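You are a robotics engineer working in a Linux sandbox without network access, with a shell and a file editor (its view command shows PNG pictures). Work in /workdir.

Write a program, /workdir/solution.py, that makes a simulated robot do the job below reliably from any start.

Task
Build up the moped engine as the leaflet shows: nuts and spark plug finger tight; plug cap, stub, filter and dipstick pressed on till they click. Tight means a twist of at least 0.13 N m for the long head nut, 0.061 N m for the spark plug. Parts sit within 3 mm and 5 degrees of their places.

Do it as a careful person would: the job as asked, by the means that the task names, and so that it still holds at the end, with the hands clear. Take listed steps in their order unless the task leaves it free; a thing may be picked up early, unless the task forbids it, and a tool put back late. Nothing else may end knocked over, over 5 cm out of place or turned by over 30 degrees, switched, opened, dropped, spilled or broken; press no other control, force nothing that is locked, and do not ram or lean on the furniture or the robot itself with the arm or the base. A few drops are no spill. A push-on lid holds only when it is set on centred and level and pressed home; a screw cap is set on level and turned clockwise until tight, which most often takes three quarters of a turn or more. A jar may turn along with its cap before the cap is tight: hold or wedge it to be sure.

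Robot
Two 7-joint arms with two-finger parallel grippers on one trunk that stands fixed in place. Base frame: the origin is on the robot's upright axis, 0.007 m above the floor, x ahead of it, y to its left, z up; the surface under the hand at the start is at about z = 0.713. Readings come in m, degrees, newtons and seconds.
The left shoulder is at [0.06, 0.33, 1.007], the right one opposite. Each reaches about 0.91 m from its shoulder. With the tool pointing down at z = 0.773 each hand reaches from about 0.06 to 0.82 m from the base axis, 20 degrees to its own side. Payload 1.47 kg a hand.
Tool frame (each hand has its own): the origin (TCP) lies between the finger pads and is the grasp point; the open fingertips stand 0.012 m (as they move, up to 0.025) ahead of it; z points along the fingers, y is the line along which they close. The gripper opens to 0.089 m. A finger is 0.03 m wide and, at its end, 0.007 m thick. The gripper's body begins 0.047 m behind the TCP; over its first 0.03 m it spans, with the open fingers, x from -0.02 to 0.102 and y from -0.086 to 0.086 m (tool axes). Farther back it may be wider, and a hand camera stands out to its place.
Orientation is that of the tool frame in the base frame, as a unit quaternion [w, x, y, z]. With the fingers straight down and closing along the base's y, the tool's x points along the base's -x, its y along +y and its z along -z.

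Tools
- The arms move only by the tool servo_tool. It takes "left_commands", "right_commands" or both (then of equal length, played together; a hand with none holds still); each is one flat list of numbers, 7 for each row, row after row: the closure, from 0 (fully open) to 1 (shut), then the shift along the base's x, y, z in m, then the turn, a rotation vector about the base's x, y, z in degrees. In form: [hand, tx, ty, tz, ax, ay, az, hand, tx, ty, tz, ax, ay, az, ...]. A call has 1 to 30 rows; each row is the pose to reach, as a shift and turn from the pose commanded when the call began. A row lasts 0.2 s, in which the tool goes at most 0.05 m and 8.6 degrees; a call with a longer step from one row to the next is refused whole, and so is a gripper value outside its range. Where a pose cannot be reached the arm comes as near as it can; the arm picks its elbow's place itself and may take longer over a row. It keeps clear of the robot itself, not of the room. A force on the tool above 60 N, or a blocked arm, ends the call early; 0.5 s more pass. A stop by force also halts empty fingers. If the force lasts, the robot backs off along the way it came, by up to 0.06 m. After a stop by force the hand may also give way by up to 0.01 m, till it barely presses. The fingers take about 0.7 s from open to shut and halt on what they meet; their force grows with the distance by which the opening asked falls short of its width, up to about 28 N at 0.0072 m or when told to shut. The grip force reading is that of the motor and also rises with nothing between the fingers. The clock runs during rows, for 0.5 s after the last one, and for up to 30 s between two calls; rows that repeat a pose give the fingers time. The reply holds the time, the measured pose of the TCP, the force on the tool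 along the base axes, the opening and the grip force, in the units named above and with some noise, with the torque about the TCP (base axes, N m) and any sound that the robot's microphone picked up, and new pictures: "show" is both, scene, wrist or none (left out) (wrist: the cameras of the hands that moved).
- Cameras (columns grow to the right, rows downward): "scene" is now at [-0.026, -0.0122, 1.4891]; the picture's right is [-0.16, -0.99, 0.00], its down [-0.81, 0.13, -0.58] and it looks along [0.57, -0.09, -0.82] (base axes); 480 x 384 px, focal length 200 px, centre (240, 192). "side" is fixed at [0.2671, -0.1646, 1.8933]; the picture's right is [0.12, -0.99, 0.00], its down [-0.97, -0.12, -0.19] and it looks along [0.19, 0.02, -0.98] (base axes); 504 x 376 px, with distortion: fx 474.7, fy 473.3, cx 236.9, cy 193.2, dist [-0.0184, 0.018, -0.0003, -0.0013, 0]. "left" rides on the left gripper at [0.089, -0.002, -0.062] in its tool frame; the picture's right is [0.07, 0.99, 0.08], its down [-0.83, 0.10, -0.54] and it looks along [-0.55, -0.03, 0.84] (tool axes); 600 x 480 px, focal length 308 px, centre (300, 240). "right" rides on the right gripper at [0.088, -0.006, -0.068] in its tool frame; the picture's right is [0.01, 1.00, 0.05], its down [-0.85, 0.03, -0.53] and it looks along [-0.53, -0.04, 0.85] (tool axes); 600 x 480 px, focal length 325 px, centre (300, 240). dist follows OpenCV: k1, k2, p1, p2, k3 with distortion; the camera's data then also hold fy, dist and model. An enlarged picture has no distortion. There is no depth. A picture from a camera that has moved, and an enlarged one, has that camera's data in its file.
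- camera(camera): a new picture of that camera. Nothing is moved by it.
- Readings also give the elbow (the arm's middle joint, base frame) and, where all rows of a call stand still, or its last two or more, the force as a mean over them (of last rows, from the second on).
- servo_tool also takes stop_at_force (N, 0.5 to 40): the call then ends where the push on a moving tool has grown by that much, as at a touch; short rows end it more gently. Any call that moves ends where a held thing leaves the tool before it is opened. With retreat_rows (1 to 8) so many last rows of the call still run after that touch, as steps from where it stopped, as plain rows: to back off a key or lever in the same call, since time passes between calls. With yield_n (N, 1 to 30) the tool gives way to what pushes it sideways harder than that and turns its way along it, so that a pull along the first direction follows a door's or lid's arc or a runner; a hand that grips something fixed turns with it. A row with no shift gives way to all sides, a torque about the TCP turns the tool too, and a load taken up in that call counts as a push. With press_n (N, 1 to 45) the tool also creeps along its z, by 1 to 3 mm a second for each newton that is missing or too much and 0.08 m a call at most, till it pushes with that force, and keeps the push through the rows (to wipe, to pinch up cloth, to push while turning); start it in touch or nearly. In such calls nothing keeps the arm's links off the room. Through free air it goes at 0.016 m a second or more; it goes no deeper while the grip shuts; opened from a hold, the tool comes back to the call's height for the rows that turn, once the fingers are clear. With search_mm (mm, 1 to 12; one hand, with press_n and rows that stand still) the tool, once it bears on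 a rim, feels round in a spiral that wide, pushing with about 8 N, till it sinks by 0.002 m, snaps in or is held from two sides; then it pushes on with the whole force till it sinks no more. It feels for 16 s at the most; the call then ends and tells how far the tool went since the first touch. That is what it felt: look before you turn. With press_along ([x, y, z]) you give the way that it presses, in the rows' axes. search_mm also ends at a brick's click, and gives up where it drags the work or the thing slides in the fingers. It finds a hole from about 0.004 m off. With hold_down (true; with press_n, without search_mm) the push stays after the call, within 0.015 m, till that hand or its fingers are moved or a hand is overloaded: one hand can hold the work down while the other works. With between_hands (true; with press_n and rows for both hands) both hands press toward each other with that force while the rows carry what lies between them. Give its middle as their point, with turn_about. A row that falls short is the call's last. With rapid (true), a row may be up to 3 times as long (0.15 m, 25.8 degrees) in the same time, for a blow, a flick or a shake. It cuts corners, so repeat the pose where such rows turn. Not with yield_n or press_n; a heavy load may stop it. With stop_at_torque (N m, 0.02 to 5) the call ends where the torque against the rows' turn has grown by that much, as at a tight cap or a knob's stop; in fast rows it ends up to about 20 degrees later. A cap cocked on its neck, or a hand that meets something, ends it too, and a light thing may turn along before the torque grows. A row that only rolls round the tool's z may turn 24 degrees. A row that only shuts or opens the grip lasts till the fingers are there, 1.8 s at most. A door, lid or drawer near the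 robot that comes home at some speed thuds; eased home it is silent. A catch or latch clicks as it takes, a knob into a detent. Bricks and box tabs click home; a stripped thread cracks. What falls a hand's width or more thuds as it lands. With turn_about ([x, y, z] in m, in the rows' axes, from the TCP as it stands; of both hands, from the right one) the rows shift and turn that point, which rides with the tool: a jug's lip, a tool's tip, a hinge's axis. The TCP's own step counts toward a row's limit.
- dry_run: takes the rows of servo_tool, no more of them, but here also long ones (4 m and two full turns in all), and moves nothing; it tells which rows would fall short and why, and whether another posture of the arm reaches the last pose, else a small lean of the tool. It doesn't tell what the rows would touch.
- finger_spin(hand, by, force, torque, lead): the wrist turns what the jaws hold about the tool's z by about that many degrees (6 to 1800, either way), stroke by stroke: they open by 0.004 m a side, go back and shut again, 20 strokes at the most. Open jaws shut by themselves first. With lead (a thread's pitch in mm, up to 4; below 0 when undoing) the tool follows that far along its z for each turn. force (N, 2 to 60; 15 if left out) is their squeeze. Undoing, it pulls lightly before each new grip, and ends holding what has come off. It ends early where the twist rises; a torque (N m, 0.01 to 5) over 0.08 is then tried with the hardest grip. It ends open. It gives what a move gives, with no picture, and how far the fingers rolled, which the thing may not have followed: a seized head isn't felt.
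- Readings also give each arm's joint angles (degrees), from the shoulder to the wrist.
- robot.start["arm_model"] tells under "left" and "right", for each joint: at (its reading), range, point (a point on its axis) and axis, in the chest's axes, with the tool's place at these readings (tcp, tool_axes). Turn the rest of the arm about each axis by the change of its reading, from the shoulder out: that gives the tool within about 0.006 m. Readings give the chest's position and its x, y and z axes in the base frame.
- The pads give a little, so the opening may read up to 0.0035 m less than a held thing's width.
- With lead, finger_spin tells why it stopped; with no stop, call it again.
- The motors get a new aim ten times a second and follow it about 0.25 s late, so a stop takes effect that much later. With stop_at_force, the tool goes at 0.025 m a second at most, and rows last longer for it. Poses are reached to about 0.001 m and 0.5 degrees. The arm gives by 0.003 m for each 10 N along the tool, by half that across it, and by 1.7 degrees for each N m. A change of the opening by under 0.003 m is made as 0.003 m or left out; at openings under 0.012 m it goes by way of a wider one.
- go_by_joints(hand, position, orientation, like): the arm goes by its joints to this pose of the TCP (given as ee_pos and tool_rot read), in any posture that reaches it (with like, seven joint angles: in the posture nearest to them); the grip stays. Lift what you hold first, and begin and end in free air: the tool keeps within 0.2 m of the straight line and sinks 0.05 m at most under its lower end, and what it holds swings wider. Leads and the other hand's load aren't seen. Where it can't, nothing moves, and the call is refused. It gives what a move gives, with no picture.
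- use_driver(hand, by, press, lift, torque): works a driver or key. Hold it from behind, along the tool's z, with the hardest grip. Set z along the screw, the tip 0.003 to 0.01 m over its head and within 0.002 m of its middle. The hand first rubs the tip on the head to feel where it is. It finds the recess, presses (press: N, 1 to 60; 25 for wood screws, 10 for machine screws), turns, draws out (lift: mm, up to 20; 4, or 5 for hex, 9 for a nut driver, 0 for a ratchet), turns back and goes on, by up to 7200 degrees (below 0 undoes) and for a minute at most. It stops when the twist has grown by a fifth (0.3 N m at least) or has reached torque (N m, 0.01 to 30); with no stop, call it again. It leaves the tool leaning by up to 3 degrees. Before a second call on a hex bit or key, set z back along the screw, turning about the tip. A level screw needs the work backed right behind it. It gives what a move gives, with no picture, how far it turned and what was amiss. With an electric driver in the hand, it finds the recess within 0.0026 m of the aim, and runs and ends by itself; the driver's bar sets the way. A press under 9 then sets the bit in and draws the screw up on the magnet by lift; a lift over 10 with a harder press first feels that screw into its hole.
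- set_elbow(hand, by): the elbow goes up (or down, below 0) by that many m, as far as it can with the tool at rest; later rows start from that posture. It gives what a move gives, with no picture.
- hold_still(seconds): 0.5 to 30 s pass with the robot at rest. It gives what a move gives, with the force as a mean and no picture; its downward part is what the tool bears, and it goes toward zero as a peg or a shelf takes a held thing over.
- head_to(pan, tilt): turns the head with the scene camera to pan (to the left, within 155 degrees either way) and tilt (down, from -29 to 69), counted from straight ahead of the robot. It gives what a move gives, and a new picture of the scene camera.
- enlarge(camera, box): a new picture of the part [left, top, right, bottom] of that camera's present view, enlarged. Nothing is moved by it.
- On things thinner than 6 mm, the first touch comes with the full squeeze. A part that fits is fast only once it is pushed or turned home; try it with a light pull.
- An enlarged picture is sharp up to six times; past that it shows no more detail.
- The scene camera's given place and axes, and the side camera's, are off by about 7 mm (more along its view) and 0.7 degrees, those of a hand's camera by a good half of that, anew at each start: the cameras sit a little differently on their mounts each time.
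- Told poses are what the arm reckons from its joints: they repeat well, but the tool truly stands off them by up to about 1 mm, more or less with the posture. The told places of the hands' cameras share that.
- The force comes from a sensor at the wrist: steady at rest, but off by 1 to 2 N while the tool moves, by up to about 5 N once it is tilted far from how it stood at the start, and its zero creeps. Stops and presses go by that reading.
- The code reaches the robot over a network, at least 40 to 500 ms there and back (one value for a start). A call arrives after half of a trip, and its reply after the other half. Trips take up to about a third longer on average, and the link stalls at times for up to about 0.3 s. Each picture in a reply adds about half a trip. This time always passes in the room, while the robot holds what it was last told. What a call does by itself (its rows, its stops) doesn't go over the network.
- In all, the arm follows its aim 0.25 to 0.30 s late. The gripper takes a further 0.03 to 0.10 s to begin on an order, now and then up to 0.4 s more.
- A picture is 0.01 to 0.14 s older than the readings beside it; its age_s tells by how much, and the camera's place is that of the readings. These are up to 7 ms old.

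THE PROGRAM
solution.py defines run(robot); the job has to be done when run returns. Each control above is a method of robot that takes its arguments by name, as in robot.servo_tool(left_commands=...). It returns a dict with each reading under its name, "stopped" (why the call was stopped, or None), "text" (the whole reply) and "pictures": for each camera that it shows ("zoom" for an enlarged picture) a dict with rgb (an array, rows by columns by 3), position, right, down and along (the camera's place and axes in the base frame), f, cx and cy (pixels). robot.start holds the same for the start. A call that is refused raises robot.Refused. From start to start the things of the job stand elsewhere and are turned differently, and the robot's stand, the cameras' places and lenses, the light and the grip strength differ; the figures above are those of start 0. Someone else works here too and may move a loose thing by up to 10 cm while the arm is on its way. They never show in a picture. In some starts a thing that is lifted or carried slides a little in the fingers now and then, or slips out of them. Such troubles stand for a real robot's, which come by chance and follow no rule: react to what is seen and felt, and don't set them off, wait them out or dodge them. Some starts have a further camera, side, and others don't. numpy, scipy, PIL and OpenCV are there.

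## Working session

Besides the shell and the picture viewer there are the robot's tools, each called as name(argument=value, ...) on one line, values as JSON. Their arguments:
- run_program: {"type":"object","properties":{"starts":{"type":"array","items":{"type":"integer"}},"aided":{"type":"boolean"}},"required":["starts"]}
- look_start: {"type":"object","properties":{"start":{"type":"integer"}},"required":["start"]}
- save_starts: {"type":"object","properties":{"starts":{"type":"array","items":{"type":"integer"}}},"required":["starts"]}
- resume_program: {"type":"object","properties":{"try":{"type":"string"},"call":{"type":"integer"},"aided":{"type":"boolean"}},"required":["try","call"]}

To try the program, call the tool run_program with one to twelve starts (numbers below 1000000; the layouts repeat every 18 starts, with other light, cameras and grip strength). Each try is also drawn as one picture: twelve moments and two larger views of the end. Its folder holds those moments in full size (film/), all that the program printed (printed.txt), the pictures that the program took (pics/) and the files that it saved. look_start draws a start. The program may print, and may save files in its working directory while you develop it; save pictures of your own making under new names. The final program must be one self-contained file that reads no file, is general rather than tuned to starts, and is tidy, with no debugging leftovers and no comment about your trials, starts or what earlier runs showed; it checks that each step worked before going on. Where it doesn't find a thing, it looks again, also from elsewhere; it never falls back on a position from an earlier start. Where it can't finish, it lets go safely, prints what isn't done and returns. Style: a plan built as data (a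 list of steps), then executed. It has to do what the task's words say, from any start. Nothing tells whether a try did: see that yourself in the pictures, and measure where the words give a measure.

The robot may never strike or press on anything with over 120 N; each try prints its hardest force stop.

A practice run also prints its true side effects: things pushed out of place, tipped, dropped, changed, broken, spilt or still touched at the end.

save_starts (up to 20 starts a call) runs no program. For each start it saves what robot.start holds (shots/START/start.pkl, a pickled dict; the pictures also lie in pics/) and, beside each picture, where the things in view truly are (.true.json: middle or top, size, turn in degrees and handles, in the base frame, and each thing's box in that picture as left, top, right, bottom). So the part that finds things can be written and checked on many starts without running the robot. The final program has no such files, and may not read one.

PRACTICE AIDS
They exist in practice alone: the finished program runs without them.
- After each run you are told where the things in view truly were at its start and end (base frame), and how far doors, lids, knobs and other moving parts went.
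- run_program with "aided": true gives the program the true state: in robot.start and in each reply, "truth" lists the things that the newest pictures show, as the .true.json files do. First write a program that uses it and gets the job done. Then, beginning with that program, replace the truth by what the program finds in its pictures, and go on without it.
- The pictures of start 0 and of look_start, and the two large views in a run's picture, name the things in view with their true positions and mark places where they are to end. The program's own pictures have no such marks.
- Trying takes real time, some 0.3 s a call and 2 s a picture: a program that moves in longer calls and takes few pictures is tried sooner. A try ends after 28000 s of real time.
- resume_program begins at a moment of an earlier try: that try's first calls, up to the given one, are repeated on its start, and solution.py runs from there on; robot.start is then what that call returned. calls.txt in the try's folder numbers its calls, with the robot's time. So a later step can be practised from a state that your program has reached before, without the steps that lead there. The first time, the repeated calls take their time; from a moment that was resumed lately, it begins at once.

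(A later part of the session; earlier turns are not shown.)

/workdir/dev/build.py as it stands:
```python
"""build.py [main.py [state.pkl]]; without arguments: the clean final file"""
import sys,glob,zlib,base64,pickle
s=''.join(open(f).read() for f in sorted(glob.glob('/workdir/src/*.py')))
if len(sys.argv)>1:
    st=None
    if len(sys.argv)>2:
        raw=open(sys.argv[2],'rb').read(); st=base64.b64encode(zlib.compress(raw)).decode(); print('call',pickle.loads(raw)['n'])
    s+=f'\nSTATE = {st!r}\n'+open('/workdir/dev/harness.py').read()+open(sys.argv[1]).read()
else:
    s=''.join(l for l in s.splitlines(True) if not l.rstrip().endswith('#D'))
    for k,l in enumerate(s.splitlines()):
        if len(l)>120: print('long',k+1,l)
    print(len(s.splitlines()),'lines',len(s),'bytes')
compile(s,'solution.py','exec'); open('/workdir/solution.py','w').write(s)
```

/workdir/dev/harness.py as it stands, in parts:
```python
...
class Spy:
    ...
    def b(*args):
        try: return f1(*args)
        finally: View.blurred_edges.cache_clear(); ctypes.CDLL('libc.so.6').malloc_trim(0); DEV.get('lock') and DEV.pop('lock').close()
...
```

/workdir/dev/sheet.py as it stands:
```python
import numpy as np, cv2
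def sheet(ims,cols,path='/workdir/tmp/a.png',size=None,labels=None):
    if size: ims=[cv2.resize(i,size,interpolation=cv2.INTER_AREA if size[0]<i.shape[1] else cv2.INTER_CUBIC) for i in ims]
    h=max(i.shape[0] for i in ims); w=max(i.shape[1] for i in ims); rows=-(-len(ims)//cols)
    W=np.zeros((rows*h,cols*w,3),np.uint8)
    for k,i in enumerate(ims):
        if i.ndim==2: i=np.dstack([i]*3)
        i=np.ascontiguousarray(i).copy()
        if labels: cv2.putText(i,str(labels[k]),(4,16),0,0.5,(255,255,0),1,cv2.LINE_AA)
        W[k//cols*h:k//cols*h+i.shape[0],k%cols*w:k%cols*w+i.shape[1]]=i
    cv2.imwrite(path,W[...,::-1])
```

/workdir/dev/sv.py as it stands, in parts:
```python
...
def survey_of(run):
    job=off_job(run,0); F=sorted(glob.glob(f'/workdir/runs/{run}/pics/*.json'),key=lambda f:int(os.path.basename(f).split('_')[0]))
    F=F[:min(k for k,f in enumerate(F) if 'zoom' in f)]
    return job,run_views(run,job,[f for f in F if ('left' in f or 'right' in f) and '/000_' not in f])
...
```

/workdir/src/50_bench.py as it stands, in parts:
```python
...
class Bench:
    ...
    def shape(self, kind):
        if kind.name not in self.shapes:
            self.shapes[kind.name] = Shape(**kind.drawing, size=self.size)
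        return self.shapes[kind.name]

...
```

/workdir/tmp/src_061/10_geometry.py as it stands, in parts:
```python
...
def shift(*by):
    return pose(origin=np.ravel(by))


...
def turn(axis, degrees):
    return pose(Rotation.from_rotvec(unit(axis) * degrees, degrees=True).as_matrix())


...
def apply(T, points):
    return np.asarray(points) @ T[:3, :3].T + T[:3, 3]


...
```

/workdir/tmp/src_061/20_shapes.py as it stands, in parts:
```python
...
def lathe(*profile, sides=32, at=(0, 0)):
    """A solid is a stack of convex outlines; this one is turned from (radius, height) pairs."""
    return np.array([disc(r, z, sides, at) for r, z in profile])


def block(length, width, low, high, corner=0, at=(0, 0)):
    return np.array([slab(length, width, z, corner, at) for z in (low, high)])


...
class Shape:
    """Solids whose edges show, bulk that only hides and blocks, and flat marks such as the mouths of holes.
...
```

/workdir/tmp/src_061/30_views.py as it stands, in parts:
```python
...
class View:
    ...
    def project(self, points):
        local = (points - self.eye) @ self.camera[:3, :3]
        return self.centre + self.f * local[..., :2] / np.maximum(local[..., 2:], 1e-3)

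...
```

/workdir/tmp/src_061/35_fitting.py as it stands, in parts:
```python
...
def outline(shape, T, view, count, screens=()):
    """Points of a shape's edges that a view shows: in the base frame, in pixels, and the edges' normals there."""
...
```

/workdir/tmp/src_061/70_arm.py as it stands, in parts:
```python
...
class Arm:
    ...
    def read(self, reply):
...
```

```bash
cd /workdir && python dev/build.py; for r in 19 20 21 22 23 25; do echo "== $r"; grep -E "DROPPED|drag|Setback|TROUBLE|CRASH|aside|above|limit|exceed|overload" runs/064_start$r/log.txt | grep -v "Setback: dropped" | cut -c1-170; done
```

```text
2134 lines 111145 bytes
== 19
Setback: the cylinder head has been moved.
  DROPPED 109 59 30
  aside 0 0 1.41 right 42
Setback: the fingers did not get the washer.
  aside 0 0 0.98 right 42
Setback: the fingers did not get the washer.
  aside 0 0 0.99 right 42
Setback: the fingers did not get the washer.
  drag [200   0  25] [49. -9.] [123.  57.   3.]
Setback: no washer is to be seen.
Setback: no washer is to be seen.
TROUBLE gave up [([0.45, 0.059, 0.916], 0), ([0.45, 0.009, 0.916], 0), ([0.484, -0.088, 0.722], 0), ([0.404, 0.058, 0.916], 0)]
  aside 90 0 0.38 left 10
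  aside 90 0 0.46 right 20
Setback: the head nut is not on its seat.
  aside 90 0 0.14 right 0
  DROPPED 76 -50 45
  drag [100   0  45] [-49.   9.] [ 80. -49.  18.]
Setback: no head nut is to be seen.
  drag [100   0  25] [-49.  -9.] [ 80. -51.  18.]
  drag [100   0  45] [-49.   9.] [ 80. -49.  18.]
  drag [100   0  45] [-49.  -9.] [ 80. -49.  18.]
Setback: no head nut is to be seen.
Setback: the left arm has no free way.
Setback: no head nut is to be seen.
Setback: no head nut is to be seen.
TROUBLE gave up [([0.45, 0.059, 0.938], 0), ([0.404, 0.058, 0.938], 0), ([0.451, 0.009, 0.938], 0), ([0.377, -0.047, 0.734], 0)]
  aside 95 0 0.11 right 0
  DROPPED 110 60 30
  aside 95 0 0.4 left 20
  aside 90 0 0.23 left 10
  DROPPED -54 24 30
  DROPPED 155 -59 30
  DROPPED 71 -51 30
  aside 90 0 0.62 right 20
  [1933] stopped (right hand): the force on the tool passed its limit at 87 N (the readings are from after the stop)
Setback: the right arm stopped (right hand): the force on the tool passed its limit at 87 N (the readings are from after the stop); the commanded pose is now the measured
  aside 89 0 0.11 right 10
== 20
  DROPPED -54 -1 210
  aside 90 0 0.11 left 0
Setback: the left arm stopped in row 3 (left hand): the force on the tool changed by as much as was asked; the commanded pose now lies on the row's line, as far along as 
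  [383] stopped (left hand): the force on the tool passed its limit at 78 N (the readings are from after the stop)
  DROPPED -54 20 225
  aside 95 0 0.31 left 0
Setback: the spark plug slipped out.
  aside 95 0 0.14 left 10
  aside 90 0 0.07 right 0
  DROPPED 104 53 30
  aside 90 0 0.17 right 10
  DROPPED 56 58 105
  aside 90 90 1.09 right 10
  aside 40 0 0.21 right 30
  DROPPED 65 -53 30
  drag [260   0 -25] [-49.   9.] [ 65. -52.  29.]
  aside 90 0 0.71 right 54
Setback: the dipstick slipped out.
  aside 90 0 1.03 left 54
== 21
  DROPPED -54 10 210
  aside 90 0 0.48 left 20
  aside 90 -30 0.34 right 20
  [490] stopped (left hand): the force on the tool passed its limit at 105 N (the readings are from after the stop)
Setback: the left arm stopped (left hand): the force on the tool passed its limit at 105 N (the readings are from after the stop); the commanded pose is now the measured 
  aside 95 0 0.16 left 10
  DROPPED 126 -51 30
  DROPPED 109 -54 30
Setback: the right arm has no free way.
  aside 90 0 0.91 left 10
  DROPPED -54 20 30
  aside 90 0 0.14 left 10
== 22
  DROPPED -54 -52 120
Setback: no washer is to be seen.
  aside 90 0 0.25 right 10
Setback: the fingers did not get the head nut.
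  aside 91 0 0.15 right 0
  DROPPED 90 -49 30
  aside 90 -60 1.35 left 10
  DROPPED 111 47 105
  aside 95 0 1.33 right 20
  aside 90 0 0.13 right 10
  DROPPED -54 54 225
  DROPPED 52 -49 120
  DROPPED 122 56 105
Setback: the left arm has no free way.
  drag [180   0  25] [-32. -38.] [ 41. 103.  10.]
  drag [200 -25 -25] [-17.  47.] [61. 89. 10.]
== 23
  DROPPED 60 -52 135
  drag [340   0 -25] [-49.  -9.] [ 51. -54.   6.]
  aside 90 0 0.12 right 10
  DROPPED -54 -7 30
  drag [180   0 -45] [-17.  47.] [-51.  -6.  16.]
  aside 95 0 0.12 left 10
  DROPPED 158 56 45
  DROPPED 81 -55 60
  DROPPED -54 45 180
  DROPPED 134 -51 30
== 25
  DROPPED -54 -55 120
  aside 90 90 0.28 left 20
  DROPPED 156 -59 30
  aside 95 0 0.09 right 10
  DROPPED 53 -47 90
  aside 95 0 0.89 left 10
  aside 90 0 0.5 left 30
  DROPPED 90 -51 30
  aside 90 0 0.94 left 10
  DROPPED 132 53 90
  aside 134 0 0.8 right 20
  aside 90 0 0.29 left 20
  aside 40 0 1.37 left 30
  aside 90 0 0.48 right 10
  DROPPED 116 -53 30
```

```bash
cd /workdir && for p in "19 1933" "20 383" "21 490"; do set -- $p; echo "== $1"; grep -B9 -A3 "\[$2\]" runs/064_start$1/log.txt | cut -c1-200; awk -v n=$2 '$1>=n-2 && $1<=n' runs/064_start$1/spy.txt | cut -c1-620; done
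```

```text
== 19
  lies 90.6 2.3
  n1917_308_locate 0.66 [-0.1 -1.2  0. ] 
  n1920_309_again 0.70 [-0.7 -1.4 -5.2] 
  lies 89.6 -1.3
  plan 0 (np.float64(1.67), 'right', 54, 36, array([-9.,  0., 38.]))
  aside 90 0 0.62 right 20
  n1925_310_hover 0.69 [ 0.2  1.1 -0.3] 
  gripped 20.8 [0.2 0.6 0.2]
  n1931_311_grip 0.23 [-1.6  0.   0.2] [-0.1 -1.4 -0. ]
  [1933] stopped (right hand): the force on the tool passed its limit at 87 N (the readings are from after the stop)
  POSTURE [-0.154, 16.115, 0.0, 128.054, 26.723, 45.893, 50.63] [46.9, 3.7, 3.0, 122.2, -19.3, 67.7, -22.9]
Setback: the right arm stopped (right hand): the force on the tool passed its limit at 87 N (the readings are from after the stop); the commanded pose is now the measured one.
  n1934_312_grip 0.41 [-1.4 -0.3  4.7] [-0.1  5.5 -0.2]
1931 4421.6 enlarge {'camera': 'right', 'box': [158.93, 230.88, 400.44, 424.09]} -> {} {'2.48 times; it has an f, cx and cy of its own': ''}
1932 4426.1 go_by_joints {'hand': 'right', 'position': [0.248, 0.032, 0.983], 'orientation': [0.177, 0.032, 0.977, 0.115], 'like': [69.254, -25.916, -0.889, 146.109, -22.409, 42.183, -93.508]} -> {'ee_pos': [0.247, 0.0316, 0.9831], 'tool_rot': [0.177, 0.033, 0.977, 0.115], 'wrist_force': [-0.4, -0.4, -1.3], 'torque': [0.06, -0.11, 0.01], 'finger_gap': 0.0221, 'grasp_force': 28.3, 'joint angles': [68.5, -26.0, -0.1, 146.2, -21.8, 42.1, -93.8]} {}
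1933 4428.7 go_by_joints {'hand': 'right', 'position': [0.498, -0.275, 0.793], 'orientation': [-0.1, 0.801, -0.573, -0.142], 'like': [-0.154, 16.115, 0.0, 128.054, 26.723, 45.893, 50.63]} -> {'ee_pos': [0.3783, -0.0534, 0.9093], 'tool_rot': [0.169, 0.74, 0.647, -0.079], 'wrist_force': [-3.8, 1.5, -1.3], 'torque': [-0.07, -0.16, 0.45], 'finger_gap': 0.0221, 'grasp_force': 27.8, 'joint angles': [46.9, 3.7, 3.0, 122.2, -19.3, 67.7, -22.9]} {'stopped': 'stopped (right hand): the force on the tool passed its limit at 87 N (the readings are from after the stop); the commanded pose is now the measured one'}
== 20
  n0374_084_engine 0.51 [ 0.9 -0.3 -1.3] 
  [377] row 4 (left hand): F
  low -3.5 felt [ 0.4 -0.1  6. ]
  n0378_085_grip 0.71 [-0.3  0.  -0.3] [-2.3 -0.4 -2. ]
  [379] row 2 (left hand): SANK | went: [0.0034, 0.0025, -0.0071]
  searched [ 3.6  1.8 -0.6]
  [380] row 3 (left hand): F
Setback: the left arm stopped in row 3 (left hand): the force on the tool changed by as much as was asked; the commanded pose now lies on the row's line, as far along as the tool got.
  n0381_086_grip 0.73 [-0.8 -0.1  0.1] [-0.2  0.  -0.5]
  [383] stopped (left hand): the force on the tool passed its limit at 78 N (the readings are from after the stop)
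  POSTURE [20.294, 35.741, -22.0, 102.186, -2.127, 85.026, 153.53] [14.3, 3.5, -2.9, 118.6, 31.0, 60.5, 74.3]
  [384] row 2 (left hand): F
  n0390_087_locate 0.28 [-1.7  8.7  0. ] 
381 692.7 enlarge {'camera': 'left', 'box': [231.32, 272.72, 360.97, 376.44]} -> {} {'4.63 times; it has an f, cx and cy of its own': ''}
382 696.8 go_by_joints {'hand': 'left', 'position': [0.516, 0.11, 1.009], 'orientation': [0.183, 0.815, 0.413, -0.362], 'like': [7.634, 21.059, -0.9, 90.6, 40.695, 95.425, 54.262]} -> {'ee_pos': [0.5156, 0.1099, 1.0079], 'tool_rot': [0.184, 0.816, 0.412, -0.362], 'wrist_force': [-0.8, 0.1, -0.2], 'torque': [0.03, -0.11, 0.09], 'finger_gap': 0.0151, 'grasp_force': 28.0, 'joint angles': [7.5, 20.9, -0.7, 90.9, 40.6, 95.2, 54.0]} {}
383 698.6 go_by_joints {'hand': 'left', 'position': [0.458, 0.371, 0.8], 'orientation': [-0.366, 0.2, 0.908, 0.044], 'like': [20.294, 35.741, -22.0, 102.186, -2.127, 85.026, 153.53]} -> {'ee_pos': [0.5118, 0.1457, 0.9513], 'tool_rot': [0.153, 0.751, 0.619, -0.171], 'wrist_force': [-1.1, -5.1, 3.1], 'torque': [-0.11, -0.02, 0.1], 'finger_gap': 0.0148, 'grasp_force': 27.3, 'joint angles': [14.3, 3.5, -2.9, 118.6, 31.0, 60.5, 74.3]} {'stopped': 'stopped (left hand): the force on the tool passed its limit at 78 N (the readings are from after the stop); the commanded pose is now the measured one'}
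== 21
  n0472_096_grip 0.63 [ 0.2 -0.   0.4] [0.2 0.6 0.4]
  n0475_097_engine 0.52 [-1.2  0.4 -0.4] 
  n0475_098_after 0.52 [-0.   0.1  0.2] 0.3
STEP 11 head nut call 475 t 877.4 real 979
  n0479_099_locate 0.61 [ 0.  -4.5  0. ] 
  plan 0 (np.float64(0.95), 'left', 54, 36, array([-11.,   0.,  13.]))
  n0482_100_hover 0.63 [-0.1 -0.5  0.1] 
  [485] row 4 (left hand): F
  gripped 14.9 [ 0.1  0.  -0.6]
  [490] stopped (left hand): the force on the tool passed its limit at 105 N (the readings are from after the stop)
Setback: the left arm stopped (left hand): the force on the tool passed its limit at 105 N (the readings are from after the stop); the commanded pose is now the measured one.
  n0491_101_grip 0.57 [-1.1 -0.3 -1.2] [-1.9 -5.2 -1.9]
  [493] go_by_joints REFUSED it found no way there; nothing moved [ -24.   46.    0.   92.   39.   90. -153.] [array([  3., -53.,   0., 127.,   0., 106.,   3.]), array([ 24., -30.,   1., 115., -63.,  
488 902.2 servo_tool {'stop_at_force': 20, 'left_commands': ([0.964, 0.0002, -0.0001, 0.0303, -0.0435, -0.0063, 0.3268], 7)} -> {'ee_pos': [0.3419, 0.0242, 0.7721], 'tool_rot': [-0.347, 0.571, 0.684, 0.292], 'wrist_force': [0.1, -0.3, 0.3], 'torque': [-0.06, -0.01, 0.02], 'finger_gap': 0.0151, 'grasp_force': 28.0, 'joint angles': [75.7, 50.0, -22.9, 88.8, -4.7, 93.5, 154.5]} {}
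489 910.1 go_by_joints {'hand': 'left', 'position': [0.369, 0.024, 0.947], 'orientation': [0.433, -0.231, 0.871, 0.004], 'like': [57.541, -8.247, 7.87, 140.325, -62.778, 58.446, -44.518]} -> {'ee_pos': [0.3691, 0.0239, 0.9467], 'tool_rot': [0.433, -0.231, 0.871, 0.004], 'wrist_force': [0.4, 0.2, 0.1], 'torque': [-0.03, 0.07, -0.01], 'finger_gap': 0.0151, 'grasp_force': 28.0, 'joint angles': [59.6, -8.2, 5.8, 140.4, -63.1, 58.7, -44.4]} {}
490 911.5 go_by_joints {'hand': 'left', 'position': [0.403, 0.102, 0.797], 'orientation': [0.298, -0.263, 0.914, 0.084], 'like': [46.251, 8.086, 0.0, 143.122, -63.875, 39.883, -46.927]} -> {'ee_pos': [0.4024, 0.0906, 0.8137], 'tool_rot': [0.319, -0.258, 0.908, 0.082], 'wrist_force': [0.0, 0.0, 0.2], 'torque': [-0.04, 0.04, -0.01], 'finger_gap': 0.0151, 'grasp_force': 27.9, 'joint angles': [50.7, 6.6, -1.7, 142.4, -63.3, 42.9, -46.6]} {'stopped': 'stopped (left hand): the force on the tool passed its limit at 105 N (the readings are from after the stop); the commanded pose is now the measured one'}
```

```bash
cd /workdir; for r in 19 20 22 23; do grep -A6 "  drag" runs/064_start$r/log.txt | cut -c1-120 | grep -v -E "lies|^--|plan"; echo; done | head -70
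```

```text
  drag [200   0  25] [49. -9.] [123.  57.   3.]
  [423] row 10 (right hand): F
  [424] row 2 (right hand): F
  n0430_082_locate 0.00 [ 8.7 -5.9  0. ] 
  n0433_083_again 0.01 [17.7 -8.4 18.4] 
  leads [(np.float64(0.51), array([ 0.287, -0.247,  0.732])), (np.float64(0.49), array([ 0.289, -0.294,  0.732])), (np.f
  drag [100   0  45] [-49.   9.] [ 80. -49.  18.]
  [812] row 10 (left hand): F
  [813] row 4 (left hand): F
  n0819_155_locate 0.01 [ 4.8 -2.   0. ] 
  n0824_156_again 0.06 [13.5  7.4 -6.8] 
  leads [(np.float64(0.37), array([ 0.635, -0.003,  0.728])), (np.float64(0.34), array([ 0.42 , -0.284,  0.728])), (np.f
  drag [100   0  25] [-49.  -9.] [ 80. -51.  18.]
  [1055] row 9 (left hand): F
  [1056] row 3 (left hand): F
  n1064_179_locate 0.01 [-4.9 -0.6  0. ] 
  n1069_180_again 0.16 [14.6 14.8 -0.8] 
  leads [(np.float64(0.4), array([ 0.235, -0.029,  0.716])), (np.float64(0.28), array([ 0.263, -0.176,  0.723])), (np.fl
  drag [100   0  45] [-49.   9.] [ 80. -49.  18.]
  [1100] row 10 (left hand): F
  [1101] row 3 (left hand): F
  n1109_185_locate 0.01 [6.4 1.  0. ] 
  n1114_186_again 0.15 [ 15.2 -14.3  -3. ] 
  leads [(np.float64(0.43), array([ 0.6  , -0.018,  0.723])), (np.float64(0.41), array([ 0.223, -0.038,  0.723])), (np.f
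  drag [100   0  45] [-49.  -9.] [ 80. -49.  18.]
  [1212] row 10 (left hand): F
  [1213] row 6 (left hand): F
  n1221_197_locate 0.01 [-9.3 -7.   0. ] 
  n1224_198_again 0.01 [13.5 14.1 -0.9] 
  leads [(np.float64(0.47), array([ 0.6  , -0.018,  0.723])), (np.float64(0.33), array([ 0.241, -0.046,  0.728])), (np.f

  drag [260   0 -25] [-49.   9.] [ 65. -52.  29.]
  [878] row 4 (right hand): F
  n0886_191_locate 0.53 [ 0.6 -2.7  0. ] 
  n0889_192_again 0.81 [ 0.2 -1.8 -3.3] 
  aside 90 0 0.71 right 54

  drag [180   0  25] [-32. -38.] [ 41. 103.  10.]
  [1048] row 7 (right hand): F
  n1055_193_locate 0.30 [8.7 0.7 0. ] 
  n1058_194_again 0.32 [-7.4 10.9  0. ] 
  leads [(np.float64(0.56), array([0.711, 0.057, 0.73 ])), (np.float64(0.27), array([0.676, 0.047, 0.766])), (np.float64
  n1072_195_locate 0.77 [-0.1  0.5  0. ] 
  drag [200 -25 -25] [-17.  47.] [61. 89. 10.]
  [1083] row 7 (left hand): F
  n1090_197_locate 0.00 [-5.3 -8.2  0. ] 
  n1093_198_again 0.00 [ -5.1 -10.6  -2.2] 
  leads [(np.float64(0.61), array([0.748, 0.027, 0.73 ])), (np.float64(0.29), array([0.717, 0.005, 0.766])), (np.float64
  n1108_199_locate 0.77 [0.2 0.3 0. ] 

  drag [340   0 -25] [-49.  -9.] [ 51. -54.   6.]
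  [286] row 5 (left hand): F
  n0292_062_locate 0.85 [10.1 -0.5  0. ] 
  n0296_063_again 0.69 [ 9.5  1.5 -6.4] 
  n0301_064_hover 0.69 [-0.3 -1.   0. ] 
  drag [180   0 -45] [-17.  47.] [-51.  -6.  16.]
  [447] row 5 (left hand): F
  n0453_099_locate 0.03 [-1.6 -8.2  0. ] 
  n0456_100_again 0.68 [ 11.8 -20.5 -10.8] 
  n0459_101_hover 0.59 [-0.3  0.4  0.1] 
```

```bash
cd /workdir && awk '$1>=422 && $1<=426 || $1>=811 && $1<=815' runs/064_start19/spy.txt | sed -E "s/'(tool_rot|torque|joint angles)': \[[^]]*\],?//g; s/'finger_gap.*grasp_force': [0-9.]*,//" | cut -c1-400; cd runs/064_start19; ls n0[34]*.jpg n08[0-2]*.jpg | tr '\n' ' '
```

```text
422 932.7 servo_tool {'right_commands': ([1.0, 0.0, 0.0, 0.0, 0.0, 0.0, -0.0], 1)} -> {'ee_pos': [0.4928, -0.1111, 0.7972],  'wrist_force': [0.0, 0.2, 0.0], 'mean force': [0.11, 0.26, 0.06],   } {}
423 935.5 servo_tool {'stop_at_force': 4, 'right_commands': ([1.0, -0.0073, 0.0196, -0.045, -0.1432, 0.0076, -0.0745], 10)} -> {'ee_pos': [0.4866, -0.0966, 0.762],  'wrist_force': [-0.1, 0.2, 1.4],   } {'stopped': "stopped in row 10 (right hand): the force on the tool changed by as much as was asked; the commanded pose now lies on the row's line, as far along as the tool got"}
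424 936.8 servo_tool {'stop_at_force': 4, 'right_commands': ([1.0, -0.0012, 0.0049, -0.0234, -0.2132, -0.0478, -0.1729], 10)} -> {'ee_pos': [0.4867, -0.0969, 0.762],  'wrist_force': [0.1, -0.1, 0.5],   } {'stopped': "stopped in row 2 (right hand): the force on the tool changed by as much as was asked; the commanded pose now lies on the row's line, as far along as the tool got"}
425 941.0 servo_tool {'press_n': 5, 'press_along': [0, 0, -1], 'right_commands': ([1.0, 0.0492, -0.0087, 0.0, 0.0, -0.0, -0.0], 17)} -> {'ee_pos': [0.5357, -0.1039, 0.7391],  'wrist_force': [-4.7, -0.2, 8.0],   } {}
426 942.4 servo_tool {'stop_at_force': 15, 'right_commands': ([1.0, -0.001, 0.0035, 0.0132, -0.1074, -0.004, -0.2874], 3)} -> {'ee_pos': [0.5347, -0.1012, 0.7492],  'wrist_force': [-0.1, 0.2, 0.0],   } {}
811 1784.9 servo_tool {'left_commands': ([1.0, 0.0, 0.0, 0.0, -0.0, -0.0, -0.0], 1)} -> {'ee_pos': [0.3306, -0.0557, 0.809],  'wrist_force': [0.6, -0.6, -0.3], 'mean force': [0.63, -0.78, -0.49],   } {}
812 1787.9 servo_tool {'stop_at_force': 4, 'left_commands': ([1.0, 0.0349, 0.0063, -0.0353, -0.0963, 0.0024, -0.067], 10)} -> {'ee_pos': [0.3596, -0.0505, 0.7785],  'wrist_force': [-0.1, -0.3, -0.6],   } {'stopped': "stopped in row 10 (left hand): the force on the tool changed by as much as was asked; the commanded pose now lies on the row's line, as far along as the tool got"}
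813 1789.5 servo_tool {'stop_at_force': 4, 'left_commands': ([1.0, 0.006, 0.0011, -0.0426, -0.1307, -0.0344, -0.0636], 18)} -> {'ee_pos': [0.3596, -0.05, 0.7747],  'wrist_force': [-2.1, 0.2, -0.7],   } {'stopped': "stopped in row 4 (left hand): the force on the tool changed by as much as was asked; the commanded pose now lies on the row's line, as far along as the tool got"}
814 1793.7 servo_tool {'press_n': 5, 'press_along': [0, 0, -1], 'left_commands': ([1.0, -0.0492, 0.0087, 0.0, 0.0, 0.0, 0.0], 17)} -> {'ee_pos': [0.3119, -0.043, 0.7386],  'wrist_force': [1.5, -1.6, 4.9],   } {}
815 1796.1 servo_tool {'stop_at_force': 15, 'left_commands': ([1.0, 0.0044, 0.0023, 0.035, 0.0499, -0.3813, 0.0004], 8)} -> {'ee_pos': [0.316, -0.0382, 0.7712],  'wrist_force': [0.7, -0.8, -0.4],   } {}
n0309_065_locate.jpg n0312_066_again.jpg n0315_067_hover.jpg n0362_068_locate.jpg n0365_069_again.jpg n0377_070_locate.jpg n0380_071_again.jpg n0383_072_locate.jpg n0386_073_again.jpg n0389_074_locate.jpg n0392_075_again.jpg n0396_076_hover.jpg n0402_077_locate.jpg n0405_078_again.jpg n0409_079_hover.jpg n0415_080_locate.jpg n0418_081_again.jpg n0430_082_locate.jpg n0433_083_again.jpg n0445_084_locate.jpg n0448_085_again.jpg n0451_086_locate.jpg n0454_087_again.jpg n0457_088_locate.jpg n0461_089_again.jpg n0464_090_locate.jpg n0468_091_again.jpg n0802_153_locate.jpg n0805_154_again.jpg n0819_155_locate.jpg n0824_156_again.jpg 
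```

```bash
cd /workdir && export OMP_NUM_THREADS=1; cat > dev/t_eng.py <<'E'
exec(open('/workdir/dev/t_clean.py').read())
run=sys.argv[1]; job,V=survey_of(run); b=job.bench; ims=[]
C=apply(b.engine.pose,b.engine.shape.corners)
for v in V:
    px=v.project(C); lo=np.maximum(px.min(0)-8,0).astype(int); hi=np.minimum(px.max(0)+8,v.size).astype(int)
    if (hi-lo).min()>80 and ((C-v.eye)@v.camera[:3,2]>0).all():
        im=v.rgb[lo[1]:hi[1],lo[0]:hi[0]]; s=400/max(im.shape[:2]); ims.append(cv2.resize((255*(im/255.)**0.65).astype('u1'),None,fx=s,fy=s,interpolation=cv2.INTER_CUBIC))
sheet(ims[:12],4)
E
python dev/t_eng.py 064_start19
```

```text
(no output)
```

View /workdir/tmp/a.png

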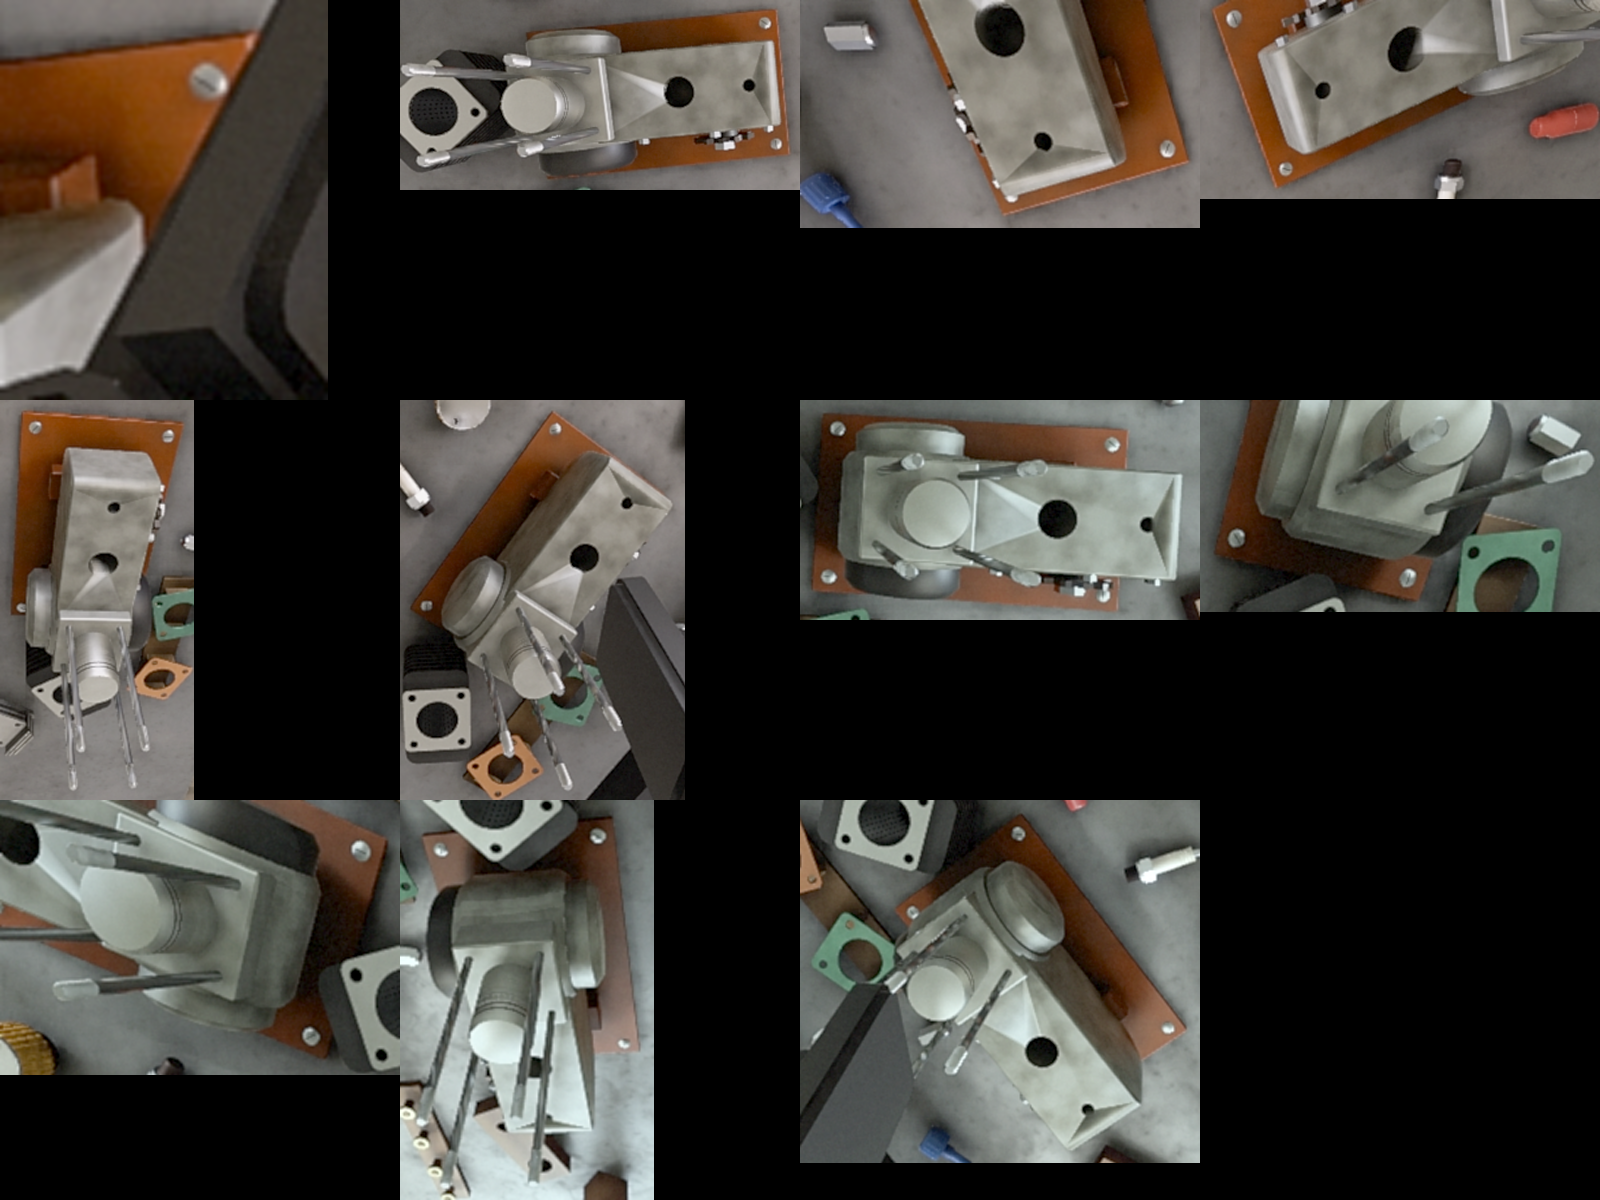

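```bash
cd /workdir && export OMP_NUM_THREADS=1; sed -n 8,30p src/20_shapes.py; cat > dev/t_eng.py <<'E'
exec(open('/workdir/dev/t_clean.py').read())
ims=[]
for run in sys.argv[1:]:
  job,V=survey_of(run); b=job.bench
  EX=[Shape(solids=[s],size=b.size) for s in (block(202, 63, 4, 89, at=(61, 0)), apply(shift(120,0,50)@turn(X,90),lathe((22,36),(22,46))), block(24,84,4,20,at=(122,0)))]
  C=apply(b.engine.pose,block(130,140,0,90,at=(115,0))*b.size)
  for v in V:
    px=v.project(C); lo=np.maximum(px.min(0),0).astype(int); hi=np.minimum(px.max(0),v.size).astype(int); e=apply(inv(b.engine.pose),v.eye)
    if (hi-lo).min()>0.8*np.ptp(px,axis=0).min() and ((C-v.eye)@v.camera[:3,2]>0).all() and abs(e[1])>0.35*e[2]:
        im=v.rgb[lo[1]:hi[1],lo[0]:hi[0]]; s=400/max(im.shape[:2]); im=cv2.resize((255*(im/255.)**0.65).astype('u1'),None,fx=s,fy=s,interpolation=cv2.INTER_CUBIC)
        for sh,col in zip(EX,[(0,255,0),(255,0,255),(0,255,255)]):
            if sh is EX[1] and e[1]>0: continue
            for u,w in (outline(sh,b.engine.pose,v,150)[1]+0.5-lo)*s: cv2.circle(im,(int(u),int(w)),1,col,-1)
        ims.append((abs(e[1])/norm(e)**2,im))
sheet([i for _,i in sorted(ims,key=lambda x:-x[0])[:12]],4)
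E
python dev/t_eng.py 064_start19 064_start22 064_start25 064_start23
```

```text
def slab(length, width, z, corner=0, at=(0, 0)):
    """Outline of a rectangle with rounded corners."""
    ring = disc(1, z, 20 if corner else 4)
    ring[:, :2] = at + corner * ring[:, :2] + np.sign(ring[:, :2]) * (length / 2 - corner, width / 2 - corner)
    return ring


def lathe(*profile, sides=32, at=(0, 0)):
    """A solid is a stack of convex outlines; this one is turned from (radius, height) pairs."""
    return np.array([disc(r, z, sides, at) for r, z in profile])


def block(length, width, low, high, corner=0, at=(0, 0)):
    return np.array([slab(length, width, z, corner, at) for z in (low, high)])


def beyond_corner(a, b):
    return np.hypot(np.maximum(a, 0), np.maximum(b, 0)) + np.minimum(np.maximum(a, b), 0)


class Shape:
    """Solids whose edges show, bulk that only hides and blocks, and flat marks such as the mouths of holes.
Traceback (most recent call last):
  File "/workdir/dev/t_eng.py", line 10, in <module>
    im=v.rgb[lo[1]:hi[1],lo[0]:hi[0]]; s=400/max(im.shape[:2]); im=cv2.resize((255*(im/255.)**0.65).astype('u1'),None,fx=s,fy=s,interpolation=cv2.INTER_CUBIC)
       ~~~~~^^^^^^^^^^^^^^^^^^^^^^^^^
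TypeError: only integer scalar arrays can be converted to a scalar index
```

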